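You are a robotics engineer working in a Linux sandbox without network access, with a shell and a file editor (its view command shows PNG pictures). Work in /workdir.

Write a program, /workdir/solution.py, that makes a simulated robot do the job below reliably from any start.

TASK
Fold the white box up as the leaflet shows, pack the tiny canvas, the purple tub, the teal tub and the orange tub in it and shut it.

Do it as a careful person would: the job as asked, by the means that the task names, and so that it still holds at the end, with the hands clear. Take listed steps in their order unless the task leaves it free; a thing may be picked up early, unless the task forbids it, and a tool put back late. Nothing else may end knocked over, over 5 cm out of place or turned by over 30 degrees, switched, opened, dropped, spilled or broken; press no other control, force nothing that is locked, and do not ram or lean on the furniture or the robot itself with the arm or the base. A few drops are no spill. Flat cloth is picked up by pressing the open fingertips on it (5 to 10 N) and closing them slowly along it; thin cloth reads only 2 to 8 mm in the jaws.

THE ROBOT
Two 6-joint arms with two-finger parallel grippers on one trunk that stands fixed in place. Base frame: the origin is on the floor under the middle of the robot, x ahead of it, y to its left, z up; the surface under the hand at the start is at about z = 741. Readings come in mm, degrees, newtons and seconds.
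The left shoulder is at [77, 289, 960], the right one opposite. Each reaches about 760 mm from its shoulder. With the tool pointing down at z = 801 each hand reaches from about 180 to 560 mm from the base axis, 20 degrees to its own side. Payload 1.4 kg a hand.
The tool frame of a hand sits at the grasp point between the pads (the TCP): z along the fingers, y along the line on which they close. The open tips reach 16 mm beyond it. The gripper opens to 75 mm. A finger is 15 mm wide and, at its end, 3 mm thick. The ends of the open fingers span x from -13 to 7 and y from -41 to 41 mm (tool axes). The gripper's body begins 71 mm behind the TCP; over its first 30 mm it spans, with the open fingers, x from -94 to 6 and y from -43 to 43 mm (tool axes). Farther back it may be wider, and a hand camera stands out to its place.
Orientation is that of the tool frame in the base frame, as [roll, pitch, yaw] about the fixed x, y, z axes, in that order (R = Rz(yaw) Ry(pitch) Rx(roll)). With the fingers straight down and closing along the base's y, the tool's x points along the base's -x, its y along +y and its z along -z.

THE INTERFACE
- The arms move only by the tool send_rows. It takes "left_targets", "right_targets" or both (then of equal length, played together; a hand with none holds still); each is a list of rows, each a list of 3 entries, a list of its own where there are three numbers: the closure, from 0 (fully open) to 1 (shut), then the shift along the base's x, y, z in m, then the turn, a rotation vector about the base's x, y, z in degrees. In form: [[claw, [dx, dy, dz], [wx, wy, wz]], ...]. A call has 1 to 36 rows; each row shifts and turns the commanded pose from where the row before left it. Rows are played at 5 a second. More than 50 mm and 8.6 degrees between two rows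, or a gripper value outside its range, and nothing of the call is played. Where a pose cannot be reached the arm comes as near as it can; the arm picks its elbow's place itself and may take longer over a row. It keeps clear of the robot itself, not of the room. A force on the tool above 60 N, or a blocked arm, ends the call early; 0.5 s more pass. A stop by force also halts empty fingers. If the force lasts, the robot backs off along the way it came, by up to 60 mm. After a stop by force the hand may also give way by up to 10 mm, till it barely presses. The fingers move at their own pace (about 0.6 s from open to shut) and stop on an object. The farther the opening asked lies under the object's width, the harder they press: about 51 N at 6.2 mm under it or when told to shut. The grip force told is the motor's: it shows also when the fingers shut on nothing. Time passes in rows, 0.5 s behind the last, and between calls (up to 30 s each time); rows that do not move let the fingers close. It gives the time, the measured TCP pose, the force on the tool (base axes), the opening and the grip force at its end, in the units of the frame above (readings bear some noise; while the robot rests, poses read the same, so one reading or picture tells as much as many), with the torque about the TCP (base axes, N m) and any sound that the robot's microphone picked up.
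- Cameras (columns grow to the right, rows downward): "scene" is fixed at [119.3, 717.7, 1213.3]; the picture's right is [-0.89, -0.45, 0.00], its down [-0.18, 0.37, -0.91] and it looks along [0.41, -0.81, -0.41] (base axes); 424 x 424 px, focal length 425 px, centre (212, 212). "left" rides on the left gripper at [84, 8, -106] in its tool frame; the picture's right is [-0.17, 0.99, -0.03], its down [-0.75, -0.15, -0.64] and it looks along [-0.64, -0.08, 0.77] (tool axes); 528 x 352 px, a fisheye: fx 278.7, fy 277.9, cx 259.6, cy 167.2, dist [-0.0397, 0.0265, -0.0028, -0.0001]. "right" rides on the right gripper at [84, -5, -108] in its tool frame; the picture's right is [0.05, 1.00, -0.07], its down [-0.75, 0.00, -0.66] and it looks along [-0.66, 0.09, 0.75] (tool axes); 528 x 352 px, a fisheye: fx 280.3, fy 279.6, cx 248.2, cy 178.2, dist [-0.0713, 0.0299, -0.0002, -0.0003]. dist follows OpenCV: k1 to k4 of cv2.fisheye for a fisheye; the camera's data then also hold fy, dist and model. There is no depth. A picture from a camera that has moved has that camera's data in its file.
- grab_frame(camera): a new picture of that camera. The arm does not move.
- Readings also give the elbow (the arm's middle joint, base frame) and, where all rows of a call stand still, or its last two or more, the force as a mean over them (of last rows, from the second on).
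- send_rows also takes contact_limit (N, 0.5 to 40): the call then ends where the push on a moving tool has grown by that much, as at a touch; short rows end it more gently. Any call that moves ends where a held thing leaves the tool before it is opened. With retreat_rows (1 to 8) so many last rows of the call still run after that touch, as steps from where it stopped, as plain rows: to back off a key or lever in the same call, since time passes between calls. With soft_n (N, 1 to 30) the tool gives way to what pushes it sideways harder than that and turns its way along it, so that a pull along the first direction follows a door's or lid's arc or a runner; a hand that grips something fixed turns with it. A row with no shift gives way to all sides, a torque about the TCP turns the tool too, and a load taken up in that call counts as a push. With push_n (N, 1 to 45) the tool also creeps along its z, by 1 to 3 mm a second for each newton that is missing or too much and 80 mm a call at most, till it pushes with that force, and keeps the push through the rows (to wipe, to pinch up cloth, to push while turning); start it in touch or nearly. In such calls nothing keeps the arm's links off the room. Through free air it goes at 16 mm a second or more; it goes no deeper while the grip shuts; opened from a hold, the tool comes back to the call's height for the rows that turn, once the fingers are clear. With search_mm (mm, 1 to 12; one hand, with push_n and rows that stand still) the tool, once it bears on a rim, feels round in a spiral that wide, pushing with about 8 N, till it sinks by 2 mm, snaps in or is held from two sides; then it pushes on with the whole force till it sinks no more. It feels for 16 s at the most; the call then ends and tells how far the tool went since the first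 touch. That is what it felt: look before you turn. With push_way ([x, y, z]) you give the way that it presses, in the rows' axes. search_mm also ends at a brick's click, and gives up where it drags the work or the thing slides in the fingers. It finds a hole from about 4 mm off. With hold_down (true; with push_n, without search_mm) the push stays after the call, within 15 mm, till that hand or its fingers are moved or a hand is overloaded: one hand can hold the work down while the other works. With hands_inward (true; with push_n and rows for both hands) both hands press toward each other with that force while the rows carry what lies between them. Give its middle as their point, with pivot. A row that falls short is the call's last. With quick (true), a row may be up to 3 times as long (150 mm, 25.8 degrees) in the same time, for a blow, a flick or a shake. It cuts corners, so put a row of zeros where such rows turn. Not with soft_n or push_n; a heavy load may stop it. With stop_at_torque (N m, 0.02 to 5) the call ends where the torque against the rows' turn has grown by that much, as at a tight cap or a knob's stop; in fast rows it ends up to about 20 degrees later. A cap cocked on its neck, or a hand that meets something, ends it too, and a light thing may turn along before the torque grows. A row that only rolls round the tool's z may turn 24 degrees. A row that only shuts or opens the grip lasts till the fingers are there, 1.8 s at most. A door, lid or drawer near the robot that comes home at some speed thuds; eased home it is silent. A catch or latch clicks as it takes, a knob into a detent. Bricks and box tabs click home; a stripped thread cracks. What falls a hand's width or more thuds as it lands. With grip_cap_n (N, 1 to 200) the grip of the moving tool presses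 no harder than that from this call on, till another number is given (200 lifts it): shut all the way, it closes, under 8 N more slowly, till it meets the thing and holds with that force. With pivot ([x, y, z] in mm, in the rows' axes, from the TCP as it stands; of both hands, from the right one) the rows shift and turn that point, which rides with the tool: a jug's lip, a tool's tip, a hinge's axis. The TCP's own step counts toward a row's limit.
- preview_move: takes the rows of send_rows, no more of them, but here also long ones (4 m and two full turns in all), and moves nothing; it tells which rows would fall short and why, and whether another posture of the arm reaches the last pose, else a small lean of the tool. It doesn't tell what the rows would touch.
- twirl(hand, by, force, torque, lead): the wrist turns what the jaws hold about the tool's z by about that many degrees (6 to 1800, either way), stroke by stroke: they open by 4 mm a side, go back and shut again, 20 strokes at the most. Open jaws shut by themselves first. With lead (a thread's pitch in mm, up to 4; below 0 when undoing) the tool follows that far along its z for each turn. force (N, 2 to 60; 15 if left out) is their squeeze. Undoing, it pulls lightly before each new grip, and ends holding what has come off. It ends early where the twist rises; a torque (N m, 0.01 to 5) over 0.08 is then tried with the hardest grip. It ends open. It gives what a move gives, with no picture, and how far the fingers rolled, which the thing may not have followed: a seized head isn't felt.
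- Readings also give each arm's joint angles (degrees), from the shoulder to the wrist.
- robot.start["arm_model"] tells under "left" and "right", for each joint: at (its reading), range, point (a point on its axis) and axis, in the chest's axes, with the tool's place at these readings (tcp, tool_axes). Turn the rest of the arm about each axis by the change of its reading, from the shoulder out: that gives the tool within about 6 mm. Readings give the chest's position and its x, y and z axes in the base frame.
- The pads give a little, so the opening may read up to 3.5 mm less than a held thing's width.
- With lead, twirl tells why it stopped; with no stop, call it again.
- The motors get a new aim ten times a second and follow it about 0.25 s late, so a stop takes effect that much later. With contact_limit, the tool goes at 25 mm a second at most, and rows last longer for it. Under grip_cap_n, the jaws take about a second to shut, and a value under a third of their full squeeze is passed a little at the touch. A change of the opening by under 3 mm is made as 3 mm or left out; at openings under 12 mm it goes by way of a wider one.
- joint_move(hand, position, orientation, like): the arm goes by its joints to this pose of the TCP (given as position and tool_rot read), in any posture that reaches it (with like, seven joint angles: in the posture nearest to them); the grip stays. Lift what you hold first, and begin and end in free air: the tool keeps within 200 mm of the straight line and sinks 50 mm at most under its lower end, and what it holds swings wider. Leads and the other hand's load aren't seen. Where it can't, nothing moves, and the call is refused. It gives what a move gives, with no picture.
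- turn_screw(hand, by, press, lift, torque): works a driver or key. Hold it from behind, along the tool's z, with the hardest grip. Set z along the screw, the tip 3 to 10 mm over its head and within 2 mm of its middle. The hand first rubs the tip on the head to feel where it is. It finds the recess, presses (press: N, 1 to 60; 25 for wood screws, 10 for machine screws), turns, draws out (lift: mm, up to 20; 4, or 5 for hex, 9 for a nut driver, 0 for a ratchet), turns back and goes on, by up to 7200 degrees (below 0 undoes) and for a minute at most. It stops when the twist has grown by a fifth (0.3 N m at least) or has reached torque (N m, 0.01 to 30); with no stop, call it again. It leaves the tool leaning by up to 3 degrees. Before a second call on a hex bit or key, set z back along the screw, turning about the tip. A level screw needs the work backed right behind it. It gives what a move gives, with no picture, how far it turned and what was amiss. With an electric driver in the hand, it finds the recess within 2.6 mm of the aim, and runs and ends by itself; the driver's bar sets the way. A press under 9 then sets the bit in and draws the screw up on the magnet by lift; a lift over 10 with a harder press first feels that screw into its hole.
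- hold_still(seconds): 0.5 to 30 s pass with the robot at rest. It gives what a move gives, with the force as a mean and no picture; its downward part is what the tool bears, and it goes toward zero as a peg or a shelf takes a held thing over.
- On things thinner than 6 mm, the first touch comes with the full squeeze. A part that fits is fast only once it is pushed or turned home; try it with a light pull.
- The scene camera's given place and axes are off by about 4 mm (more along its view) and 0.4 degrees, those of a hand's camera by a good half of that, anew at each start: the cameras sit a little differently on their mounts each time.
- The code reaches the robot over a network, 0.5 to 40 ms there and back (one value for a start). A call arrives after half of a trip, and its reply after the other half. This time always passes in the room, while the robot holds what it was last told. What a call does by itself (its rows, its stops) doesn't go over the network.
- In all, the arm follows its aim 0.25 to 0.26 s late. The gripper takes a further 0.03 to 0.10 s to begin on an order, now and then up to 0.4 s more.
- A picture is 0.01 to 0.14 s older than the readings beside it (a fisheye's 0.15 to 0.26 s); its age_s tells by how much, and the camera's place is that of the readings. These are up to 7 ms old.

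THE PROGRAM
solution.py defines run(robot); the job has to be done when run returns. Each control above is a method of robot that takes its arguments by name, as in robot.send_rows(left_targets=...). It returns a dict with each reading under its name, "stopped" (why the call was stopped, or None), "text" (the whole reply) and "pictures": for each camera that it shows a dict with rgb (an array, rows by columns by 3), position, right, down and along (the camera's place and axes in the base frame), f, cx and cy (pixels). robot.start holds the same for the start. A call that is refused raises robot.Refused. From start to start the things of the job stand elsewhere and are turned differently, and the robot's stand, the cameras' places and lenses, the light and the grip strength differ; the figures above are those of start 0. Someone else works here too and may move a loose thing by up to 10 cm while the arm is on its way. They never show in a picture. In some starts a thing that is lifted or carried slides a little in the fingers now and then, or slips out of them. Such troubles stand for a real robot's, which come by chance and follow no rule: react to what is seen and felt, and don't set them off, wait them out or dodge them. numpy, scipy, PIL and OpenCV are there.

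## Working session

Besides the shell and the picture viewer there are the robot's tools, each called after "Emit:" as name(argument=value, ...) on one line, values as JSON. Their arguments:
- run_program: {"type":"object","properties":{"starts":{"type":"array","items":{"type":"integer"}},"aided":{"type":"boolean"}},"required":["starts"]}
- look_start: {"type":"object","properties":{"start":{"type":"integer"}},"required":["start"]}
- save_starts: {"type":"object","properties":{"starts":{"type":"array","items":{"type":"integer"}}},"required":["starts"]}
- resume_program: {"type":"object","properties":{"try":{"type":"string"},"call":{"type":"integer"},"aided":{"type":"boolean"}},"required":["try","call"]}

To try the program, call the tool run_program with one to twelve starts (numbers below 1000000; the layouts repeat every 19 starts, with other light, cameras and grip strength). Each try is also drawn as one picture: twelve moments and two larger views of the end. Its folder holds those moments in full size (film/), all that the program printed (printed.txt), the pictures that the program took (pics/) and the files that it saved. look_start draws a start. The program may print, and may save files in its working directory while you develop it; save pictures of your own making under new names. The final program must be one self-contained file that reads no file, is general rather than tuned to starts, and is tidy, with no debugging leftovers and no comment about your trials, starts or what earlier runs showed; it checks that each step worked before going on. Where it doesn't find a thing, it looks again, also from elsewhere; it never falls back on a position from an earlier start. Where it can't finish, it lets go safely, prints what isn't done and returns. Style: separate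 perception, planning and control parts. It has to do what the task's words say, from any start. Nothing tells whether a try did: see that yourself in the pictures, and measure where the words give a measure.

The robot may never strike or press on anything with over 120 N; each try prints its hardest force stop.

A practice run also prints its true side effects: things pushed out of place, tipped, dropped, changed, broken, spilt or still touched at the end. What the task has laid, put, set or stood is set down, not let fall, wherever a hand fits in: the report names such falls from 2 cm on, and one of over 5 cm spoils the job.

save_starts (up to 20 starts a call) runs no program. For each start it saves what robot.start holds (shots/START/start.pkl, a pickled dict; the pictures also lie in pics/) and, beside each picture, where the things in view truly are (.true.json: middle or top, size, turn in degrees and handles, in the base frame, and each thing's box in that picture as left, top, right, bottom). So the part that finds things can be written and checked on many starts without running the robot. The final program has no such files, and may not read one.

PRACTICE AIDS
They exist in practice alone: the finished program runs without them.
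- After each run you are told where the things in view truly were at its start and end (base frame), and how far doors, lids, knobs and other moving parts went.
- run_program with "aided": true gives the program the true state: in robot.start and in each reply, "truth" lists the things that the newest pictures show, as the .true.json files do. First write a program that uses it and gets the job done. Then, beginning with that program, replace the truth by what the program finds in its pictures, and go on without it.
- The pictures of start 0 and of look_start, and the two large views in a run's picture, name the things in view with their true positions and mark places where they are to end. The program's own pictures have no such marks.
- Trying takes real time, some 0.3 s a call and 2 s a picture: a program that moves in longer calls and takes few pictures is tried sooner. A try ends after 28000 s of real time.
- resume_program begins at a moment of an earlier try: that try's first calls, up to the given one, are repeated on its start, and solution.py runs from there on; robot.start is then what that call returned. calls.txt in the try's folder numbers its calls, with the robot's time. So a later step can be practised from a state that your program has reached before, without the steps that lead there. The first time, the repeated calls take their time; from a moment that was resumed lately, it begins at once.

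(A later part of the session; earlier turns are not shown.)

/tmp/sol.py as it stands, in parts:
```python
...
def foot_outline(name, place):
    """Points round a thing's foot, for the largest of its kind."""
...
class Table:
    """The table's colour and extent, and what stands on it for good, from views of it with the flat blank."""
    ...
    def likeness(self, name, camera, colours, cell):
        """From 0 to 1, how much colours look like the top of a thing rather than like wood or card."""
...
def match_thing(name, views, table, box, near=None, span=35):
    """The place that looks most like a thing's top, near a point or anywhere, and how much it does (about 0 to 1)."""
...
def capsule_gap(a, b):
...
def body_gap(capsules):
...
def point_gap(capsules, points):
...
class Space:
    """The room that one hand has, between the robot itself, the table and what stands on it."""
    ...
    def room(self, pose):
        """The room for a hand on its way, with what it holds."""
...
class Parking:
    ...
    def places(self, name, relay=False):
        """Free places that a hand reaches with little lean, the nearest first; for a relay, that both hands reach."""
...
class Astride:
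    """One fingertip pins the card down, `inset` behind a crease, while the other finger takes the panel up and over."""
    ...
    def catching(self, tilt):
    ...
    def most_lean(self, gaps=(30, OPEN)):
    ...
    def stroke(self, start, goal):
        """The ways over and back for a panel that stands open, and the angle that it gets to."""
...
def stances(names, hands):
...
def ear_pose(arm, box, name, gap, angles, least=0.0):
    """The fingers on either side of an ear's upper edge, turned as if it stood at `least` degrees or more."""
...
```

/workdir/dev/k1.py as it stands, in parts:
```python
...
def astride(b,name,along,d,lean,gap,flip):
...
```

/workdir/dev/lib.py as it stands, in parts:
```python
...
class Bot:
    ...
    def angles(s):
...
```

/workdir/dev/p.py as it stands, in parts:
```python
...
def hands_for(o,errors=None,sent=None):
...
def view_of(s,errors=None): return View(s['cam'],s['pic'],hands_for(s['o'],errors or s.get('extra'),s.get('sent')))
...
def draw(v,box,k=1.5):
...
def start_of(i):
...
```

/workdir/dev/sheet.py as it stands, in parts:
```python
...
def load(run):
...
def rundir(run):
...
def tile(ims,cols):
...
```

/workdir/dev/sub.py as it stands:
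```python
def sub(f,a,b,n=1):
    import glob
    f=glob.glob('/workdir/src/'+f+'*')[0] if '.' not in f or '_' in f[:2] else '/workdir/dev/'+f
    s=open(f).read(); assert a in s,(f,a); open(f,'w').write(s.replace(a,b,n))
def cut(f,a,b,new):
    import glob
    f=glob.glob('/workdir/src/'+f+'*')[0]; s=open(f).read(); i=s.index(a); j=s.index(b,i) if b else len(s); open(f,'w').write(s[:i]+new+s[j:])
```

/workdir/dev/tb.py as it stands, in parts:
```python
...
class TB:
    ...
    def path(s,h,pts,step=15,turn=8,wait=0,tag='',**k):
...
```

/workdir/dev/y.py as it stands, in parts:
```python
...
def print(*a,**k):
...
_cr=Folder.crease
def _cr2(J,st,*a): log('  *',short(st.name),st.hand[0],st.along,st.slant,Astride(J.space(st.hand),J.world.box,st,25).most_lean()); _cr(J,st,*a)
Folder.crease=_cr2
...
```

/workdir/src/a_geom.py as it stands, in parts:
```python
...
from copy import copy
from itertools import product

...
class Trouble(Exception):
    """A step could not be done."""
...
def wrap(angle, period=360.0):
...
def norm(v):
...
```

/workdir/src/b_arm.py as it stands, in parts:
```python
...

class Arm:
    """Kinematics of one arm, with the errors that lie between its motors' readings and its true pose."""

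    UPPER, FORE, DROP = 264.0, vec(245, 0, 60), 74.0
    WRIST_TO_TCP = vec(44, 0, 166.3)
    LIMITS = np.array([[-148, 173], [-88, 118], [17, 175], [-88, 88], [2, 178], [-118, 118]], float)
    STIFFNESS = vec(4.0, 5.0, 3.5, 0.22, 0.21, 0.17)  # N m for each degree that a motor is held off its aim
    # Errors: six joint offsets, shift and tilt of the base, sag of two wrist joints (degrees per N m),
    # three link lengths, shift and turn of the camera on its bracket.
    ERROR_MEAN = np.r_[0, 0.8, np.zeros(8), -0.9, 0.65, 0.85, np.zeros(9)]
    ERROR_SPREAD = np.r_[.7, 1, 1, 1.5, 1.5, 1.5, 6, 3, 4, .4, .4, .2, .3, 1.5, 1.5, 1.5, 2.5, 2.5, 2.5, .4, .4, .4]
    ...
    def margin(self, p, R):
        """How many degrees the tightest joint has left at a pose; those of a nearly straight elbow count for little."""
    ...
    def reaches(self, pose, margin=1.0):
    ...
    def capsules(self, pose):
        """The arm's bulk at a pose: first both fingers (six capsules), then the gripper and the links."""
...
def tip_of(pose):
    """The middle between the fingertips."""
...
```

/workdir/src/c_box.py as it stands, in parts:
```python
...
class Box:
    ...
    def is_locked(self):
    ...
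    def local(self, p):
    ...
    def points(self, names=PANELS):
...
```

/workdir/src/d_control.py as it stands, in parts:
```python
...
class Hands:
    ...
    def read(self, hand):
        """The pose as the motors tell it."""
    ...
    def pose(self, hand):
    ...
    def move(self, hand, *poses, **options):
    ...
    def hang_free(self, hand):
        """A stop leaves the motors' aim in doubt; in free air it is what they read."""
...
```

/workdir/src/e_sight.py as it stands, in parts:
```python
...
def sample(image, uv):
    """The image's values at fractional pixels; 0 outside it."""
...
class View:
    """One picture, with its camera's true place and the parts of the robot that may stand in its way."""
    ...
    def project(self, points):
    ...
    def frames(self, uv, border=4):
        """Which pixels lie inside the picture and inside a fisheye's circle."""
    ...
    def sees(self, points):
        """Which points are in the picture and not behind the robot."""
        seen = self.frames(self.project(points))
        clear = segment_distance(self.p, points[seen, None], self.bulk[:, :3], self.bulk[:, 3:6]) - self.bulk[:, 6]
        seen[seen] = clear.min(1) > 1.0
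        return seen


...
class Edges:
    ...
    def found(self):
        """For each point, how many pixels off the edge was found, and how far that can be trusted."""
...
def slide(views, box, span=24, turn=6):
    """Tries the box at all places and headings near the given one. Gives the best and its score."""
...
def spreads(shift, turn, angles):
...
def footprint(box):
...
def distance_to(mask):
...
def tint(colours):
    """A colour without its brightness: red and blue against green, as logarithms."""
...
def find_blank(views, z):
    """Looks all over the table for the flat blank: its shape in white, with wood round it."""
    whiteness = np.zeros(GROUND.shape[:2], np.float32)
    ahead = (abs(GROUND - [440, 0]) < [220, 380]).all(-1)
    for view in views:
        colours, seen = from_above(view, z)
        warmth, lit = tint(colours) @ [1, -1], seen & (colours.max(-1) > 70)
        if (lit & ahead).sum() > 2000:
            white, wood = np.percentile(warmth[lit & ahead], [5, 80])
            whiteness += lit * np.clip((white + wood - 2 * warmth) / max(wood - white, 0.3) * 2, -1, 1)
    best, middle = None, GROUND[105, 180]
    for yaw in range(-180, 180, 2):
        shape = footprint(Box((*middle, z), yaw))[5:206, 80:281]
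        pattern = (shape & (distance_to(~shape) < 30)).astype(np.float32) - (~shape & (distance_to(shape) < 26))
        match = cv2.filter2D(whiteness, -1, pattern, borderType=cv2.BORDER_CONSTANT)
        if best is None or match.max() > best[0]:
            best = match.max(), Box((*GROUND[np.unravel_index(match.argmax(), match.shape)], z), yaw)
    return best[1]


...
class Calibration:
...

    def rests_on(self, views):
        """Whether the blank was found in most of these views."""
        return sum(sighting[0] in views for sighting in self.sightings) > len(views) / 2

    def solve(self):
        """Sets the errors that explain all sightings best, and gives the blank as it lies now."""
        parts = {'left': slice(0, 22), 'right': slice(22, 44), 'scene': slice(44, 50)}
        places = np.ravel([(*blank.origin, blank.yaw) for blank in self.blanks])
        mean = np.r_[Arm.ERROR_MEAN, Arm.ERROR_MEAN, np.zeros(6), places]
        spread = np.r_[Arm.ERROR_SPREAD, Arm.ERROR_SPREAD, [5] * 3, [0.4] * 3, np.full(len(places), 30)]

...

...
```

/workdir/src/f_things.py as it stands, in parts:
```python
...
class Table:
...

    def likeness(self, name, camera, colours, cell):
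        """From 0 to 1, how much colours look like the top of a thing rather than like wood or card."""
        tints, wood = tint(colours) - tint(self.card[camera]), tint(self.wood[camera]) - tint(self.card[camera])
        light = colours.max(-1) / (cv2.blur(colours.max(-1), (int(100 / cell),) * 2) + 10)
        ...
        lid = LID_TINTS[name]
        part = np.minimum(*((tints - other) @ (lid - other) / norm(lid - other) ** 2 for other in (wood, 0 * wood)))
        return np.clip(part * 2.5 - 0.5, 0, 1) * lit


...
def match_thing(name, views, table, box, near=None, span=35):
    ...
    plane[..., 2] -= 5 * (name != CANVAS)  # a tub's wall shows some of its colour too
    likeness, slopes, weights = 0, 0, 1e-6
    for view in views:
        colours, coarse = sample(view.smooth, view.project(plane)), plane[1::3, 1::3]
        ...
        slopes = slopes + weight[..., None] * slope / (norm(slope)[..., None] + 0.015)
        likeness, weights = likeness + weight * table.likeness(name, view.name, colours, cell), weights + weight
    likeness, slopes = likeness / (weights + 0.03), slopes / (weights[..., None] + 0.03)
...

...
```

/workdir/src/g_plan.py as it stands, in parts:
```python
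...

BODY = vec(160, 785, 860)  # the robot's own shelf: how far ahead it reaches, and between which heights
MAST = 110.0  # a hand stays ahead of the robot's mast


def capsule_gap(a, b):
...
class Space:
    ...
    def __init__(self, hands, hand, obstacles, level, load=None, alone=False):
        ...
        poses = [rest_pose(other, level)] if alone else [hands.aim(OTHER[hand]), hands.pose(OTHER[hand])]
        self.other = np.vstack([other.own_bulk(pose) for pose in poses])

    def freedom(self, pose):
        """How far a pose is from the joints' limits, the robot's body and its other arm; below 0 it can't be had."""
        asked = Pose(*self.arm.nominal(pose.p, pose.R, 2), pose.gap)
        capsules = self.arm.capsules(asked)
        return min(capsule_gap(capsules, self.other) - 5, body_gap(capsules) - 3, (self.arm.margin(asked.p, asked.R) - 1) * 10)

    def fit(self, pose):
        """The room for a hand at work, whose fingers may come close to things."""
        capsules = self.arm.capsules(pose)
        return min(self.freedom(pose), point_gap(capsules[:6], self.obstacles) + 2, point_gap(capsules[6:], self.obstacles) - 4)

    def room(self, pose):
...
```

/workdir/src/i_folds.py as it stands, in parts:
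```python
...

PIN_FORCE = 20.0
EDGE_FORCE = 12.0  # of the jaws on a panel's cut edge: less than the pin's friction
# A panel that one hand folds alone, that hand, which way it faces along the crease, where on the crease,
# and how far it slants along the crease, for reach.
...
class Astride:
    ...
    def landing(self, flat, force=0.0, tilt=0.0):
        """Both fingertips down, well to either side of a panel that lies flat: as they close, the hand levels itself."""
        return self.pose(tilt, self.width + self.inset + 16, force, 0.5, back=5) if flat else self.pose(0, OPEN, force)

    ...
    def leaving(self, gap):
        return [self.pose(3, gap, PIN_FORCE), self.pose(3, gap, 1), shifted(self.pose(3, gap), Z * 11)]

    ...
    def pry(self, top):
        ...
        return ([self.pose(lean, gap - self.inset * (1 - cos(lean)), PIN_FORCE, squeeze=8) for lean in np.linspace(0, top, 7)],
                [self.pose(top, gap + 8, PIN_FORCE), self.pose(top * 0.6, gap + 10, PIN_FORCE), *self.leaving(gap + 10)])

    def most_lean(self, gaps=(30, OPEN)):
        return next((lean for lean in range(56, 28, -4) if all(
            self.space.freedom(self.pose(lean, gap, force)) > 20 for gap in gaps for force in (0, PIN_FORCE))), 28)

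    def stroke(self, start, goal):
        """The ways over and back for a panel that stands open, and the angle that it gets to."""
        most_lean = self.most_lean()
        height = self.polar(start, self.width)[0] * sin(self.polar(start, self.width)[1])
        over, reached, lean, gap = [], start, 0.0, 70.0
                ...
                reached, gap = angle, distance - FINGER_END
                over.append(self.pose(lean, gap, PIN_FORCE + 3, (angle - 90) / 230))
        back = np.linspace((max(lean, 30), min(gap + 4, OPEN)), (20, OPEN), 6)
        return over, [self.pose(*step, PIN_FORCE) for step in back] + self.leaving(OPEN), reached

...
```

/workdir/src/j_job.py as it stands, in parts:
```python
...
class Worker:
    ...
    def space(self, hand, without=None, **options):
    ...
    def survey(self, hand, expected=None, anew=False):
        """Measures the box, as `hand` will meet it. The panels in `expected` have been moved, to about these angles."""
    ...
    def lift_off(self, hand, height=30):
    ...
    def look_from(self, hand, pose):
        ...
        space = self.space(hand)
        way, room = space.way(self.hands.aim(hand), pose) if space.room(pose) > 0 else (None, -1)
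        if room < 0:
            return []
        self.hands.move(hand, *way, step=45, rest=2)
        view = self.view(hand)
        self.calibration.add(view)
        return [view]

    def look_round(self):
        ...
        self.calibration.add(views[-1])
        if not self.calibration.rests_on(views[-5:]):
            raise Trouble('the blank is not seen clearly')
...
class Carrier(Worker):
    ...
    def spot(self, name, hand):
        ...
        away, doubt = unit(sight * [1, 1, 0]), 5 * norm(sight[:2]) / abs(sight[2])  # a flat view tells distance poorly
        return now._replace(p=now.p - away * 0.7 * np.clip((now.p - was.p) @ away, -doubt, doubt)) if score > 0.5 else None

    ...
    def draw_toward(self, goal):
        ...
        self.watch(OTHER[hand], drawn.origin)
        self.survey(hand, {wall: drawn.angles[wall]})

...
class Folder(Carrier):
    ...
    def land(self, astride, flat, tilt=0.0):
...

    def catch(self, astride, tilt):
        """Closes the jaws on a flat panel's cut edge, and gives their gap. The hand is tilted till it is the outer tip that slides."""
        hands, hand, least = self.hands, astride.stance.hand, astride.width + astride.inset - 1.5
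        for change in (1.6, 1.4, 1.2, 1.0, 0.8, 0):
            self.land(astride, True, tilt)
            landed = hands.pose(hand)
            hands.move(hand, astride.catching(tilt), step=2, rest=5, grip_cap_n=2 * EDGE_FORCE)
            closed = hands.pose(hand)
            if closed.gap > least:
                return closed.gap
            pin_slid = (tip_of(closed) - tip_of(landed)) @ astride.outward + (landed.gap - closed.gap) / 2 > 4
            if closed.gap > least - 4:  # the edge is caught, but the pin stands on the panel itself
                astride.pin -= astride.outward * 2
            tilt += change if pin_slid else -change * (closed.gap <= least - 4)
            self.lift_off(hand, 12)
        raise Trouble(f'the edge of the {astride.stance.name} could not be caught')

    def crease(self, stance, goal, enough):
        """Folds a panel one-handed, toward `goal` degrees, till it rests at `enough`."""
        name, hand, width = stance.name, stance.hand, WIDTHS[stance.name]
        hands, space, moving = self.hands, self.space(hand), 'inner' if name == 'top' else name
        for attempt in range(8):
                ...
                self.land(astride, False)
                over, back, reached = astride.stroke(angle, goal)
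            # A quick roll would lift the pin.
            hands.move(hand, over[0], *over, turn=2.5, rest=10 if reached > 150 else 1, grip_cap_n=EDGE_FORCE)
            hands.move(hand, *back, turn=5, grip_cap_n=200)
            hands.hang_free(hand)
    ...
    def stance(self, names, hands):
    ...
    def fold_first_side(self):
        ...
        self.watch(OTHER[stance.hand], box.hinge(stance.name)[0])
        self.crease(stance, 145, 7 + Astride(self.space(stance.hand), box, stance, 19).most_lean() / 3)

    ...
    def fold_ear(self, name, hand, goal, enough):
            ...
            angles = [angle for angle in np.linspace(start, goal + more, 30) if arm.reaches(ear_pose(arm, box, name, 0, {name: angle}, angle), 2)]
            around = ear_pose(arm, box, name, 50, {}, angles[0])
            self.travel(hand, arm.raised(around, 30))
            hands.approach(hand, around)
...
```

```bash
cd /workdir/dev && python3 - <<'E'
from sub import *
cut('j_job','    def catch(self','    def crease(self','''    def catch(self, astride, tilt):
        """Closes the jaws on a flat panel's cut edge, and gives their gap. It is the outer tip that should slide."""
        hands, hand, least = self.hands, astride.stance.hand, astride.width + astride.inset - 1.5
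        for _ in range(6):
            self.land(astride, True, tilt)
            landed = hands.pose(hand)
            hands.move(hand, astride.catching(tilt), step=2, rest=5, grip_cap_n=2 * EDGE_FORCE)
            closed = hands.pose(hand)
            if closed.gap > least:
                return closed.gap
            outer_slid = (tip_of(landed) - tip_of(closed)) @ astride.outward + (landed.gap - closed.gap) / 2
            if closed.gap > least - 4:  # the edge is caught, but the pin has slid onto the panel itself
                astride.pin, tilt = astride.pin - astride.outward * 3, tilt + 0.3
            elif outer_slid < 8:
                astride.pin, tilt = astride.pin - astride.outward * 2, tilt + 1.3
            else:  # the outer tip has passed over the edge
                astride.pin, tilt = astride.pin + astride.outward * 1.5, tilt - 1.3
            self.lift_off(hand, 12)
        raise Trouble(f'the edge of the {astride.stance.name} could not be caught')

''')
sub('i_folds',"back=5) if flat","back=7) if flat")
sub('i_folds',"[self.pose(3, gap, PIN_FORCE), self.pose(3, gap, 1)","[self.pose(3, gap, EASED), self.pose(3, gap, 1)")
sub('i_folds',"[self.pose(top, gap + 8, PIN_FORCE), self.pose(top * 0.6, gap + 10, PIN_FORCE)","[self.pose(top, gap + 8, EASED), self.pose(top * 0.6, gap + 10, EASED)")
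sub('i_folds',"[self.pose(*step, PIN_FORCE) for step in back]","[self.pose(*step, EASED) for step in back]")
sub('i_folds',"PIN_FORCE = 20.0\n","PIN_FORCE = 20.0\nEASED = 13.0  # the pin's force on the way back, when the arm's lag adds to it\n")
sub('i_folds',"def stroke(self, start, goal):","def stroke(self, start, goal, force):")
sub('i_folds',"gap, PIN_FORCE + 3, (angle","gap, force, (angle")
sub('j_job',"astride.stroke(angle, goal)","astride.stroke(angle, goal, np.interp(angle, (65, 80), (25, 33)))")
sub('j_job',"hands.move(hand, *back, turn=5,","hands.move(hand, *back, turn=4,")
sub('j_job','''            around = ear_pose(arm, box, name, 50, {}, angles[0])
''','''            angles = list(dropwhile(lambda angle: not arm.reaches(ear_pose(arm, box, name, 0, {}, angle), 3), angles))
            if not angles:
                raise Trouble(f'the {name} is out of reach')
            around = ear_pose(arm, box, name, 50, {}, angles[0])
''')
sub('a_geom',"import product","import dropwhile, product")
E
grep -n "def reaches" -A3 ../src/b_arm.py; ./py <<'E'
ims=[]
for run in ('68:26','68:24'):
    S=[s for s in load(run) if 'look_round' in s['tag']]; st=[i for i,s in enumerate(S) if s['cam']=='left' and 'look_from' not in s['tag']]
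    for a,b in zip(st,st[1:]+[len(S)]):
        V=[view_of(s) for s in S[a:b]]; bl=find_blank(V[:3],741); t=Box(*S[a]['box']); o=[]
        for v in V:
            b2,_=slide([v],bl); f=fit([v],b2,spreads(.01,.01,{}),play=(30,5),reaches=(14,10,8,6,4,3,2,2)); o.append(f'{v.name[0]}{f.support*100:.0f}/{f.count:.0f}')
        print(run,bl.origin-t.origin,round(wrap(bl.yaw-t.yaw)),*o)
        if a==0: ims+=[draw(v,t,.75) for v in V[-5:-1]]
cv2.imwrite('/workdir/v/s.png',tile(ims,4))
E
```

```text
66:    def reaches(self, pose, margin=1.0):
67-        return self.margin(*self.nominal(pose.p, pose.R)) > margin
68-
69-    def raised(self, pose, height):
68:26 [-13.3   5.1  -1.2] -3 l87/95 r84/114 s39/56 l88/57 r90/79 l50/56 r54/99 l57/48 r56/140 l79/45 r92/76 l81/47 r80/80 l11/23 l66/107
68:26 [-1.2  9.2 -1.2] -3 l76/39 r49/85 s42/58 l35/23 r90/58 l56/49 r21/45 l81/50 r60/144 l54/31 r95/69 l54/28 r82/72 l42/101 l65/117
68:26 [-5.2  9.2 -1.2] -3 l29/15 r44/82 s41/57 l88/53 r90/60 l60/43 r22/49 l72/44 r59/142 l54/31 r95/69 l54/28 r83/71 l65/116 r42/89 s41/57
68:26 [-5.3  9.1 -1.2] -3 l26/13 r42/90 s42/58 l88/52 r91/58 l58/49 r21/47 l70/46 r60/143 l54/31 r94/68 l54/28 r82/71 l64/115 r42/89 s41/57
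68:24 [  33.1 -135.     7.8] 177 l26/48 r38/39 s29/46 l23/45 r21/42 l18/46 r20/40 l18/44 r18/42 l23/43 r26/47 l26/46 r26/42 l14/37 r23/56 l23/39 r17/27 s30/48
68:24 [ 9.1 12.9  7.8] -3 l78/132 r74/114 s51/79 l76/161 r77/112 l83/161 r82/122 l76/198 r81/138 l26/52 r16/29 l77/142 r81/118 l72/192 r22/53 l37/66 r78/124 s51/78
```

View /workdir/v/s.png

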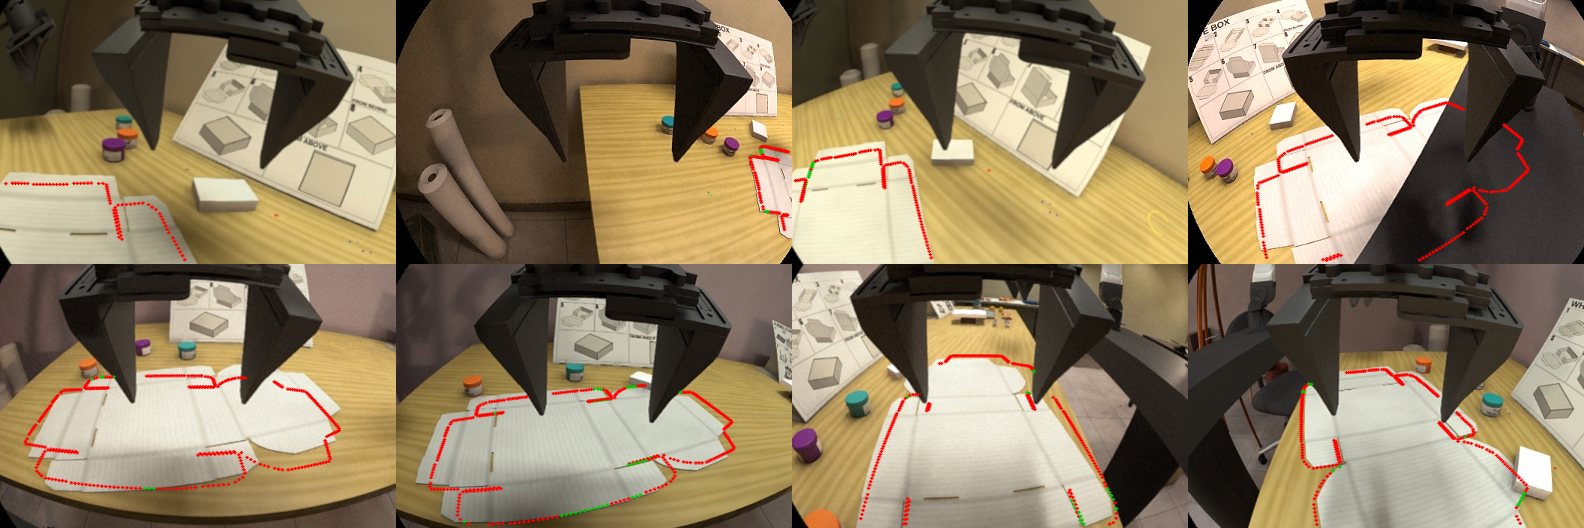

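```bash
cd /workdir/dev && python3 - <<'E'
from sub import *
sub('g_plan',"BODY = vec(160, 785, 860)  # the robot's own shelf: how far ahead it reaches, and between which heights\n","")
sub('b_arm',"\n\nclass Arm","BODY = vec(160, 785, 860)  # the robot's own shelf: how far ahead it reaches, and between which heights\n\n\nclass Arm")
sub('e_sight',"        seen = self.frames(self.project(points))\n","""        seen = self.frames(self.project(points))
        for z in BODY[1:]:
            part = np.clip((z - points[..., 2]) / (self.p[2] - points[..., 2]), 0, 1)
            seen &= points[..., 0] + (self.p[0] - points[..., 0]) * part > BODY[0]
""")
cut('e_sight',"    best, middle = None, GROUND[105, 180]","\n\n# =====",'''    places, middle = [], GROUND[105, 180]
    for yaw in range(-180, 180, 2):
        shape = footprint(Box((*middle, z), yaw))[5:206, 80:281]
        pattern = (shape & (distance_to(~shape) < 30)).astype(np.float32) - (~shape & (distance_to(shape) < 26))
        match = cv2.filter2D(whiteness, -1, pattern, borderType=cv2.BORDER_CONSTANT)
        places.append((match.max(), Box((*GROUND[np.unravel_index(match.argmax(), match.shape)], z), yaw)))
    blanks = [blank for _, blank in sorted(places, key=lambda pair: -pair[0])]
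    reverse = next(blank for blank in blanks if abs(wrap(blank.yaw - blanks[0].yaw)) > 90)
    return max((blanks[0], reverse), key=lambda blank: sum(slide([view], blank)[1] for view in views))
''')
cut('e_sight','    def rests_on','    def solve','''    def rests_on(self, views):
        """In how many of these views the blank was found."""
        return sum(sighting[0] in views for sighting in self.sightings)

''')
sub('j_job',"if not self.calibration.rests_on(views[-5:]):","if self.calibration.rests_on(views) < 6 or not self.calibration.rests_on(views[-4:]):")
E
sed -n '1,12p' ../src/b_arm.py; ./py <<'E'
o=[]
for i in range(20):
    d,T=start_of(i); H=hands_for(d); V=[View(c,p,H) for c,p in d['pictures'].items()]; b=find_blank(V,741); t=T['white box']; o.append((round(norm((b.origin-t['centre'])[:2])),round(wrap(b.yaw-t['yaw']-180))))
for st in (19,21,22,24,26,28,29,32):
    S=load(f'68:{st}')[:3]; b=find_blank([view_of(s) for s in S],741); t=Box(*S[0]['box']); o.append((round(norm((b.origin-t.origin)[:2])),round(wrap(b.yaw-t.yaw))))
print(o)
S=load('68:26'); V=[view_of(s) for s in S[-16:]]; bl=Box(*S[0]['box']); o=[]
for v in V:
    b2,_=slide([v],bl); f=fit([v],b2,spreads(.01,.01,{}),play=(30,5),reaches=(14,10,8,6,4,3,2,2)); o.append(f'{v.name[0]}{f.support*100:.0f}/{f.count:.0f}')
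print(*o)
s=S[16]; H=hands_for(s['o'],s['extra']); p=H.read('right'); print(p.p,p.R[:,2],s['o']['right_joint angles']); C=H.arms['right'].capsules(p); print(C[6:].round())
E
```

```text
# ======================================================================================= arm model

OPEN = 75.0
TIP_REACH = 16.0
FINGER_END = 3.0
BODY = vec(160, 785, 860)  # the robot's own shelf: how far ahead it reaches, and between which heights


class Arm:
    """Kinematics of one arm, with the errors that lie between its motors' readings and its true pose."""

    UPPER, FORE, DROP = 264.0, vec(245, 0, 60), 74.0
[(4, 0), (6, 0), (20, -3), (15, -2), (5, 0), (14, -3), (11, 2), (12, 1), (17, 0), (10, -2), (9, -1), (8, 2), (13, 1), (34, 5), (6, 0), (1, -1), (12, -4), (15, 0), (13, -2), (5, 0), (6, 0), (20, -1), (8, -2), (7, -3), (11, 1), (1, 0), (3, -1), (15, -1)]
l28/13 r74/91 s66/55 l34/22 r91/57 l65/45 r72/84 l72/42 r74/137 l26/16 r94/68 l56/29 r82/71 l75/114 r73/91 s67/56
[ 188.  -312.1  907. ] [-0.   0.2 -1. ] [-1.9, -26.5, 0.0, 140.5, 67.6, 78.7, -69.4]
[[ 177. -303.  999.  197. -258. 1007.   24.]
 [ 218. -320.  995.  237. -274. 1003.   24.]
 [ 231. -339.  984.  153. -307.  992.   12.]
 [ 207. -292. 1013.  208. -306. 1081.   36.]
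 [ 195. -329. 1037.  154. -421. 1007.   16.]
 [ 232. -305. 1071.  208. -304. 1072.   28.]
 [ 279. -307. 1073.  274. -307. 1104.   34.]
 [ 259. -307. 1116.  210. -305. 1152.   36.]
 [ 221. -305. 1148.   37. -299. 1269.   48.]
 [ -54. -296. 1232.   -9. -297. 1247.   80.]]
```

```bash
cd /workdir/dev && python3 - <<'E'
from sub import *
sub('g_plan',"""        return min(capsule_gap(capsules, self.other) - 5, body_gap(capsules) - 3, (self.arm.margin(asked.p, asked.R) - 1) * 10)
""","""        return min(capsule_gap(capsules, self.other) - 5, capsule_gap(capsules[:12], self.shoulder), body_gap(capsules) - 3,
                   (self.arm.margin(asked.p, asked.R) - 1) * 10)
""")
sub('g_plan',"""for pose in poses])

    def freedom""","""for pose in poses])
        self.shoulder = np.r_[self.arm.base[:2], 900, self.arm.base[:2], 1030, 72][None]

    def freedom""")
E
./py <<'E'
import zlib,base64
ims=[]
for st in (19,21,22,24,29):
    D=pickle.loads(zlib.decompress(base64.b64decode(open(f'/workdir/runs/068_start{st}/state_pack.txt').read().split()[1]))); T=Table.__new__(Table); T.__dict__=D['table']
    s=[s for s in load(f'68:{st}') if 'check_contents' in s['tag']][0]; v=view_of(s); b,tb=Box(*s['gauge'][0]),Box(*s['gauge'][1]); box=Box(b.at(*tb.local(s['box'][0])),s['box'][1]+b.yaw-tb.yaw,s['box'][2]); o=[]
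    for n in THINGS:
        p=b.at(*tb.local(vec(*s['items'][n]['centre']))); pl,sc=match_thing(n,[v],T,box,p); o.append(((pl.p-p)[:2].round().tolist(),round(sc,2)))
    print(st,o); ims.append(draw(v,box,.6))
cv2.imwrite('/workdir/v/s.png',tile(ims,5))
E
```

```text
19 [([-3.0, -2.0], np.float64(0.77)), ([2.0, 3.0], np.float64(0.89)), ([-2.0, 3.0], np.float64(0.87)), ([-11.0, -7.0], np.float64(0.26))]
21 [([-1.0, -1.0], np.float64(1.05)), ([1.0, 3.0], np.float64(0.85)), ([-3.0, -1.0], np.float64(0.98)), ([-11.0, -10.0], np.float64(0.38))]
22 [([-14.0, 1.0], np.float64(0.58)), ([4.0, 3.0], np.float64(0.64)), ([-4.0, 2.0], np.float64(0.62)), ([-12.0, -6.0], np.float64(0.17))]
24 [([-2.0, -1.0], np.float64(1.13)), ([2.0, 5.0], np.float64(0.75)), ([-4.0, 4.0], np.float64(0.82)), ([-12.0, -6.0], np.float64(0.27))]
29 [([-1.0, 0.0], np.float64(1.06)), ([0.0, 2.0], np.float64(0.99)), ([-1.0, 2.0], np.float64(0.99)), ([-10.0, -2.0], np.float64(0.33))]
```

View /workdir/v/s.png

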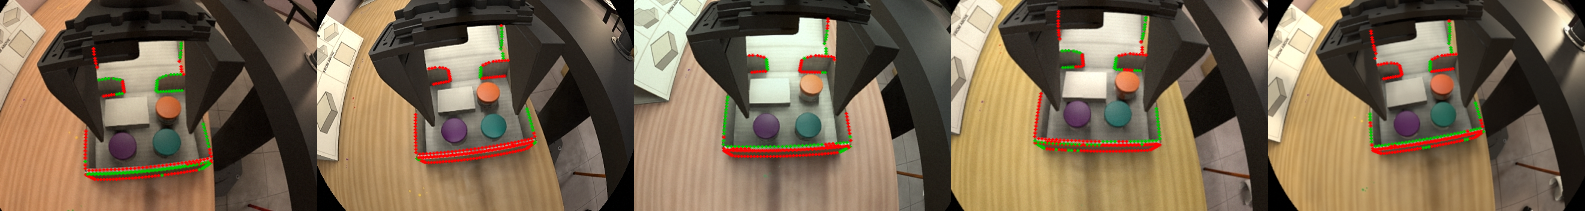

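```bash
cd /workdir/dev && python3 - <<'E'
from sub import *
sub('f_things','''    def likeness(self, name, camera, colours, cell):
        """From 0 to 1, how much colours look like the top of a thing rather than like wood or card."""
''','''    def likeness(self, name, camera, colours, cell, boxed):
        """From 0 to 1, how much colours look like the top of a thing rather than like card or, outside the box, wood."""
''')
sub('f_things','''        part = np.minimum(*((tints - other) @ (lid - other) / norm(lid - other) ** 2 for other in (wood, 0 * wood)))
        return np.clip(part * 2.5 - 0.5, 0, 1) * lit
''','''        off_wood, off_card = ((tints - other) @ (lid - other) / norm(lid - other) ** 2 for other in (wood, 0 * wood))
        return np.clip(np.where(boxed, 1.5 * off_card, np.minimum(off_wood, off_card)) * 2.5 - 0.5, 0, 1) * lit
''')
sub('f_things',"    likeness, slopes, weights = 0, 0, 1e-6\n","    likeness, slopes, weights, boxed = 0, 0, 1e-6, abs(box.local(plane)[..., :2]).max(-1) < 76\n")
sub('f_things',"colours, cell), weights","colours, cell, boxed), weights")
sub('j_job','''        way, room = space.way(self.hands.aim(hand), pose) if space.room(pose) > 0 else (None, -1)
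        if room < 0:
            return []
        self.hands.move(hand, *way, step=45, rest=2)
''','''        way, room = space.way(self.hands.aim(hand), pose) if space.room(pose) > 0 else (None, -1)
        if room < 0:
            return []
        with suppress(Trouble):  # a view from where the hand got to serves as well
            self.hands.move(hand, *way, step=45, rest=2)
        self.hands.hang_free(hand)
''')
E
cat > sp.py <<'E'
import zlib,base64,os
def table_of(run):
    f=sorted(glob.glob(rundir(run)+'/state_*'),key=os.path.getsize)[-1]; T=Table.__new__(Table); T.__dict__=pickle.loads(zlib.decompress(base64.b64decode(open(f).read().split()[1])))['table']; return T
def spots(runs,tag='spot'):
  R={n:[] for n in THINGS}
  for run in runs:
    T=table_of(run)
    for k,s in enumerate(load(run)):
        if tag not in s['tag']: continue
        v=view_of(s); b,tb=Box(*s['gauge'][0]),Box(*s['gauge'][1]); box=Box(b.at(*tb.local(s['box'][0])),s['box'][1]+b.yaw-tb.yaw,s['box'][2]); H=hands_for(s['o'],s['extra']); h=H.pose(s['cam']); aim=h.p+h.R[:,2]*(h.p[2]-b.origin[2]-15)/-h.R[2,2]
        P={n:b.at(*tb.local(vec(*s['items'][n]['centre']))) for n in THINGS}
        for n in (LID_TINTS if 'check' in s['tag'] else [min(P,key=lambda n:norm(P[n]-aim))]):
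            pl,sc=match_thing(n,[v],T,box,P[n]); R[n].append((round(float(sc),2),round(norm((pl.p-P[n])[:2])),f'{run}/{k}'))
  for n,r in R.items(): r.sort(); print(n,len(r),'median',r[len(r)//2][0],*r[:6],'far',*[x for x in r if x[1]>11])
E
./py <<'E'
exec(open('sp.py').read()); spots([f'68:{s}' for s in (19,21,22,24,28,29,32)])
E
./tr 68 21 36 96 | grep -E " carry " | cut -c1-100;  ./tr 68 19 55 100 | grep -E " carry " | cut -c1-100
```

```text
tiny canvas 24 median 1.19 (0.69, 7, '68:21/218') (0.89, 2, '68:22/154') (0.92, 4, '68:19/168') (1.0, 3, '68:19/23') (1.0, 6, '68:28/20') (1.05, 4, '68:28/21') far (1.19, 18, '68:21/217') (1.21, 21, '68:21/216')
purple tub 53 median 0.96 (0.62, 9, '68:19/19') (0.62, 11, '68:19/18') (0.88, 16, '68:29/24') (0.9, 2, '68:28/22') (0.91, 1, '68:22/213') (0.91, 1, '68:22/214') far (0.88, 16, '68:29/24') (1.01, 13, '68:32/22') (1.02, 13, '68:21/220')
teal tub 54 median 0.99 (0.01, 16, '68:22/157') (0.53, 7, '68:22/21') (0.84, 2, '68:32/21') (0.84, 3, '68:22/20') (0.92, 4, '68:22/161') (0.92, 5, '68:19/20') far (0.01, 16, '68:22/157') (0.99, 13, '68:21/222')
orange tub 58 median 0.98 (0.41, 29, '68:21/22') (0.46, 25, '68:21/18') (0.48, 23, '68:21/24') (0.49, 16, '68:21/28') (0.79, 11, '68:21/29') (0.81, 10, '68:24/178') far (0.41, 29, '68:21/22') (0.46, 25, '68:21/18') (0.48, 23, '68:21/24') (0.49, 16, '68:21/28') (0.86, 17, '68:24/37') (0.93, 15, '68:21/224')
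#56 carry r 214,-274,14 198,-234,13 g40.0/0 f15 F0,0,2 
#57 carry r 208,-276,26 192,-236,26 g40.0/0 f14 F3,2,-1 
#61 carry r 151,-480,30 150,-463,30 g14.1/14 f0 F-2,0,0 
#62 carry r 110,-482,86 109,-465,86 g14.1/14 f0 F3,1,-1 
#63 carry r 111,-512,85 106,-435,85 g74.4/75 f0 F2,0,0 
#83 carry r 208,-269,11 192,-229,11 g40.0/0 f14 F-1,-1,0 
#84 carry r 201,-268,23 184,-228,23 g40.0/0 f15 F-2,-3,1 
#93 carry r 155,-499,13 152,-442,13 g54.0/54 f0 F-1,0,0 
#94 carry r 115,-504,70 111,-447,70 g54.0/54 f0 F4,1,-1 
#95 carry r 115,-515,70 111,-437,70 g75.1/75 f0 F0,0,0 
#57 carry l 315,132,11 324,177,11 g42.1/0 f15 F1,0,0 
#58 carry l 307,134,27 317,179,27 g42.1/0 f16 F5,-1,-2 
#65 carry l 193,137,14 207,194,13 g56.2/56 f0 F0,0,1 
#66 carry l 152,147,68 165,204,67 g56.2/56 f0 F2,0,-1 
#67 carry l 149,137,66 167,213,66 g74.9/75 f0 F1,0,-1 
#75 carry r 221,3,10 167,37,10 g61.1/0 f15 F-1,-1,0 
#76 carry r 218,-1,26 164,33,25 g61.1/0 f15 F4,2,-1 
#80 carry r 200,-298,25 199,-281,25 g14.0/14 f0 F0,0,0 
#81 carry r 160,-299,81 159,-282,81 g14.0/14 f0 F3,0,-2 
#82 carry r 161,-329,81 159,-252,81 g74.9/75 f0 F0,0,-1 
#98 carry l 250,-46,13 271,-6,13 g42.4/0 f16 F-1,0,0 
#99 carry l 243,-41,27 264,-0,27 g42.4/0 f15 F2,-1,-1 
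```

```bash
cd /workdir/dev && ./py <<'E'
exec(open('sp.py').read()); ims=[]
for run,k in (('68:21',22),('68:21',28),('68:24',37),('68:19',18),('68:21',216)):
    s=load(run)[k]; v=view_of(s); T=table_of(run); n='purple tub' if run=='68:19' else CANVAS if k==216 else 'orange tub'; b,tb=Box(*s['gauge'][0]),Box(*s['gauge'][1]); p=b.at(*tb.local(vec(*s['items'][n]['centre']))); p[2]=b.origin[2]+SIZES[n][2]
    uv=v.project(p[None])[0]; im=v.rgb[:,:,::-1].copy(); c=sample(v.smooth,uv[None,None])[0,0]
    for q in v.project(foot_outline(n,Place(p,s['items'][n]['yaw']))): im[int(q[1]+.5),int(q[0]+.5)]=(0,255,0)
    x,y=uv.astype(int); ims.append(cv2.resize(np.pad(im,((60,60),(60,60),(0,0)))[y:y+120,x:x+120][::-1,::-1],None,fx=2.5,fy=2.5)); print(run,c,(tint(c)-tint(T.card[v.name])).round(2).tolist(),(tint(T.wood[v.name])-tint(T.card[v.name])).round(2).tolist(),T.wood[v.name],b.origin-tb.origin,b.yaw-tb.yaw)
cv2.imwrite('/workdir/v/s.png',tile(ims,5))
E
```

```text
68:21 [108.6  60.3  45.7] [0.5299999713897705, -0.2199999988079071] [0.2199999988079071, -0.27000001072883606] [129.9 101.1  73.4] [-8.8 -3.6  0.9] -0.2872213755467534
68:21 [115.4  62.3  44.7] [0.550000011920929, -0.27000001072883606] [0.2199999988079071, -0.27000001072883606] [129.9 101.1  73.4] [-8.8 -3.6  0.9] -0.2872213755467534
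68:24 [174.9  95.6  61.9] [0.550000011920929, -0.3199999928474426] [0.14000000059604645, -0.3799999952316284] [184.1 154.4  94.9] [-9.9 -2.9  4.2] 0.15845942283482728
68:19 [55.6 39.3 45.5] [0.3199999928474426, 0.25] [0.2199999988079071, -0.23999999463558197] [171.2 137.7  94.1] [2.7 1.8 0.6] 0.1445848352447665
68:21 [114.6 109.5 101.2] [0.019999999552965164, -0.05000000074505806] [0.2199999988079071, -0.27000001072883606] [129.9 101.1  73.4] [-11.5  -4.    5.5] -0.4962791821047723
```

View /workdir/v/s.png

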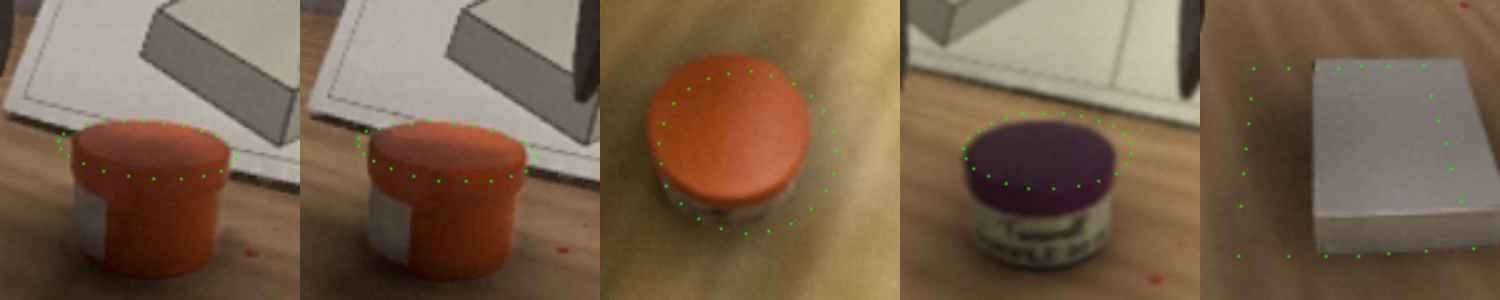

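```bash
cd /workdir/dev && grep -l "leant" ../runs/06*/log.txt | while read f; do echo $f $(grep -B3 leant $f | tr -d '\n' | cut -c1-200); done; ./py <<'E'
for run,k in (('68:19',118),('68:29',124),('68:22',116)):
    s=load(run)[k]; H=hands_for(s['o'],s['extra'],s['sent']); b,tb=Box(*s['gauge'][0]),Box(*s['gauge'][1]); box=Box(b.at(*tb.local(s['box'][0])),s['box'][1]+b.yaw-tb.yaw,s['box'][2])
    sp=Space(H,'right',np.zeros((0,3)),box.origin[2]); a=box.angles['flap']; A=Astride(sp,box,stances(['flap'],['right'])[0],min(48.2,70-45.2*cos(a))); over,back,_=A.stroke(a,117,25); L=H.arms['left'].capsules(H.pose('left')); R=H.arms['right']
    A.space.arm.pressing=lambda p,*a:p; o2,_,_=A.stroke(a,117,25); del R.pressing
    print(run,s['tag'][-30:],a,A.most_lean(),'nominal',min(map(sp.freedom,over)).round(),'true',min(capsule_gap(R.capsules(p),L) for p in o2).round(),'box',min(point_gap(R.capsules(p)[6:],box.points()) for p in o2).round(),'body',min(body_gap(R.capsules(p)) for p in o2).round(), box.local(H.pose('left').p))
E
```

```text
../runs/068_start19/log.txt CAL.pkl F L LL P cal.pkl calib0.py cam.py coll.py cs.py dr dry.py dry2.py dry3.py e1.py e2.py e3.py e4.py e5.py e6.py e7.py ev.py f.py fit0.py g.py h.py k1.py k2.py k3.py kin.py l lg lib.py m1.py m10.py m11.py m12.py m13.py m2.py m3.py m4.py m5.py m6.py m7.py m8.py m9.py mk mk.sh mkdata.py model0.py mx n.py o.py off.py p.py py q1.py rs sh.py sheet.py sp.py stub.py sub.py t1.py t2.py t3.py t4.py t5.py t6.py t7.py t8.py tb.py tc top.py tr x1.py x2.py x3.py x4.py x_front.py x_lid.py y.py z.py flap r 0 0 56 s116 387,59/2 e0,1 s119 387,57/2 e0,1 flap=20 #402 ['the right forearm leant on something, up to 8 N'] #403 ['the right forearm leant on something, up to 7 N']
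68:19 d_flaps/_cr2/crease/_sv/survey 19.5 56 nominal 50.0 true 57.0 box -9.0 body 122.0 [  9.6  38.4 200.2]
68:29 d_flaps/_cr2/crease/_sv/survey 19.5 52 nominal 55.0 true 57.0 box 3.0 body 107.0 [  1.6  39.1 198.2]
68:22 d_flaps/_cr2/crease/_sv/survey 19.2 52 nominal 51.0 true 57.0 box 5.0 body 118.0 [  8.9  36.5 198.8]
```

```bash
cd /workdir/dev && python3 - <<'E'
from sub import *
sub('g_plan','''    def fit(self, pose):
        """The room for a hand at work, whose fingers may come close to things."""
        capsules = self.arm.capsules(pose)
        return min(self.freedom(pose), point_gap(capsules[:6], self.obstacles) + 2, point_gap(capsules[6:], self.obstacles) - 4)
''','''    def clearance(self, pose):
        """How far the arm, without its fingers, stays from the things on the table."""
        return point_gap(self.arm.capsules(pose)[6:], self.obstacles)

    def fit(self, pose):
        """The room for a hand at work, whose fingers may come close to things."""
        return min(self.freedom(pose), point_gap(self.arm.capsules(pose)[:6], self.obstacles) + 2, self.clearance(pose) - 4)
''')
cut('i_folds','    def most_lean','    def stroke','''    def most_lean(self, gaps=(30, OPEN)):
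        def is_free(lean, gap):
            pose, pressing = self.pose(lean, gap), self.pose(lean, gap, PIN_FORCE)
            return min(self.space.freedom(pose), self.space.freedom(pressing)) > 20 and self.space.clearance(pose) > 0

        return next((lean for lean in range(56, 28, -4) if all(is_free(lean, gap) for gap in gaps)), 28)

''')
sub('j_job',"self.hands, self.space(hand), 'inner'","self.hands, self.space(hand, name), 'inner'")
sub('j_job',"Astride(self.space(stance.hand), box","Astride(self.space(stance.hand, stance.name), box")
sub('y.py',"J.space(st.hand)","J.space(st.hand,st.name)")
sub('j_job',"self.survey(hand, {wall: drawn.angles[wall]})","self.survey(hand, {} if drawn.is_locked() else {wall: drawn.angles[wall]})")
sub('j_job',"if score > 0.5 else None","if score > (0.5 if name == CANVAS else 0.3) else None")
E
cat > PE <<'E'
#!/bin/bash
# perception errors and catches
for d in $(ls -d ../runs/$(printf %03d $1)_start* | sort -V); do echo "${d##*start}:" $(grep -oE "[a-z]+=-?[0-9]+\([+-]([4-9]|[0-9]{2,})\)|catch[0-9]+" $d/log.txt | awk '!s[$0]++' | head -12) "|" $(grep -E "^  s[0-9]" $d/log.txt | awk '{split(substr($3,2),a,","); if (a[1]^2+a[2]^2>20) print $1":"$3}' | head -5) "|" $(tail -2 $d/log.txt | cut -c1-60); done
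E
chmod +x PE; ./PE 68; ./dr 2>&1 | cut -c1-220
```

```text
19: fbe=90(-7) | | s193 381,68/0 e0,-1 back=88 lid=92 fbe=90(-7) END #668 t1122 real 1193
21: fbe=-14(+16) fbe=-14(+15) catch14 | | s243 374,81/-0 e-1,1 back=88 lid=94 END #875 t1434 real 1722
22: catch8 catch11 catch9 | | GAVE UP END #810 t1345 real 1389
24: fs=14(+4) fs=21(+4) nfe=-14(+10) nfe=-14(+12) nfe=-13(+10) nfe=-13(+11) nfe=-13(+8) lid=-3(+4) lid=-3(+6) fw=91(+15) nw=89(+8) lid=-3(+7) | | GAVE UP END #808 t1338 real 1414
26: | | GAVE UP END #144 t246 real 188
28: catch10 catch11 ffe=-12(+4) ns=88(-4) | | GAVE UP END #475 t820 real 874
29: catch9 ffe=-14(+5) fs=86(+8) fs=84(+9) fs=89(+4) fs=89(+6) | | s199 377,69/0 e0,0 back=88 lid=94 fs=89(+6) END #722 t1158 real 1231
32: fs=80(+14) fbe=77(-8) fs=89(+4) fs=89(+7) fs=89(+10) | s38:e-4,-6 s83:e-4,-3 | GAVE UP END #690 t1123 real 1186
0 | calls | 69 | work 380,65,741 box 419,14,741 | draw l fs 380,65 lean 20,20,20 room33 | ERR #69 k0 AttributeError("'NoneType' object has no attribute 'blanks'") attempt:2039 calibrate:1527
1 | calls | 65 | work 370,65,750 box 263,86,750 | draw l fs 370,65 lean 6,0,0 room35 | ERR #65 k0 AttributeError("'NoneType' object has no attribute 'blanks'") attempt:2039 calibrate:1527
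2 | calls | 43 | work 375,65,749 box 409,265,749 | draw l fs 375,65 lean 0,0,0 room23 | ERR #43 k0 AttributeError("'NoneType' object has no attribute 'blanks'") attempt:2039 calibrate:1527
4 | calls | 67 | work 385,65,741 box 393,187,741 | draw l ns 385,65 lean 11,0,16 room35 | ERR #67 k0 AttributeError("'NoneType' object has no attribute 'blanks'") attempt:2039 calibrate:1527
5 | calls | 55 | work 390,65,733 box 395,99,733 | draw l fs 390,65 lean 0,0,0 room83 | ERR #55 k0 AttributeError("'NoneType' object has no attribute 'blanks'") attempt:2039 calibrate:1527
7 | calls | 60 | work 380,65,742 box 257,-149,742 | draw r fs 380,65 lean 24,20,20 room21 | ERR #60 k0 AttributeError("'NoneType' object has no attribute 'blanks'") attempt:2039 calibrate:1527
9 | calls | 69 | work 390,65,745 box 419,12,745 | draw r fs 390,65 lean 20,20,20 room47 | ERR #69 k0 AttributeError("'NoneType' object has no attribute 'blanks'") attempt:2039 calibrate:1527
10 | calls | 67 | work 385,65,733 box 406,57,733 | draw l fs 385,65 lean 0,0,0 room52 | ERR #67 k0 AttributeError("'NoneType' object has no attribute 'blanks'") attempt:2039 calibrate:1527
13 | calls | 68 | work 380,65,737 box 336,-132,737 | draw r fs 380,65 lean 20,20,20 room24 | ERR #68 k0 AttributeError("'NoneType' object has no attribute 'blanks'") attempt:2039 calibrate:1527
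15 | calls | 81 | work 390,65,743 box 472,23,743 | draw l ns 390,65 lean 25,0,32 room13 | ERR #81 k0 AttributeError("'NoneType' object has no attribute 'blanks'") attempt:2039 calibrate:1527
16 | calls | 67 | work 370,65,743 box 272,103,743 | draw l fs 370,65 lean 7,0,0 room41 | ERR #67 k0 AttributeError("'NoneType' object has no attribute 'blanks'") attempt:2039 calibrate:1527
17 | calls | 56 | work 380,65,737 box 394,122,737 | draw l fs 380,65 lean 0,0,0 room19 | ERR #56 k0 AttributeError("'NoneType' object has no attribute 'blanks'") attempt:2039 calibrate:1527
```

```bash
cd /workdir/dev && cat stub.py | head -20; python3 mkdata.py ../runs/068_start{19,21,22,24,28,29,32}; grep -hE "fs=8.\(\+" ../runs/068_start{29,32}/log.txt | head -3; grep -hE "fs=80\(\+" ../runs/068_start32/log.txt | head -1;  grep -hE "fs=89\(\+" ../runs/068_start32/log.txt | head -3
```

```text
g['DRY']=True
def _lr(J):
    J.world.box=tb; r=J.robot; r.gauge=((tb.origin,tb.yaw),)*2; r.box=tb; r.note=lambda o:0
    t=Table.__new__(Table); t.__dict__=pickle.load(open(f'/tmp/tb{a}.pkl','rb')); t.level=tb.origin[2]; J.world.table=t; J.work=work_place(t); J.world.things={n:true_place(J,n)._replace(p=vec(*T[n]['centre'][:2],t.level)) for n in THINGS}
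_lr.__name__='look_round'; Worker.look_round=_lr
Worker.view=lambda J,c:None
def _sv2(J,hand,expected=None,*a,**k):
    b=J.world.box.folded(expected or {}); fr=sys._getframe(1)
    if 0 and fr.f_code.co_name=='draw_box' and J.hands.pose(hand).p[2]<b.origin[2]+25: b=part_way(b,J.work,fr.f_locals['part'])
    if fr.f_code.co_name=='crease' and fr.f_locals.get('reached',0)>160 and expected: b=b.folded({n:90 for n in expected})
    J.world.box=b; return b
Worker.survey=_sv2
def _loc(J,n,hand): J.robot.items[n]={**J.robot.items[n],"centre":list(J.world.things[n].p)}; return J.world.things[n]
Carrier.spot=_loc; Carrier.holds=lambda J,h:True
Hands.clicks=property(lambda s:2,lambda s,v:0)
if not hasattr(Worker,'_lf'):
    Worker._lf=Worker.look_from
    def _lf(J,h,p):
        v=J._lf(h,p)
        if not v: log('  skip',h,I(p.p))
  s83 380,61/-3 e2,1 fs=86(+8) fbe=86 
  s86 375,59/-7 e1,1 fs=84(+9) fbe=90 
  s134 388,65/-0 e0,-1 fs=89(+4) 
  s83 369,84/-6 e-4,-3 fs=80(+14) fbe=77(-8) 
  s95 382,67/-0 e0,-1 fs=89(+4) 
  s137 381,65/1 e1,-1 fs=89(+7) 
  s140 381,65/1 e1,1 fs=89(+7) 
```

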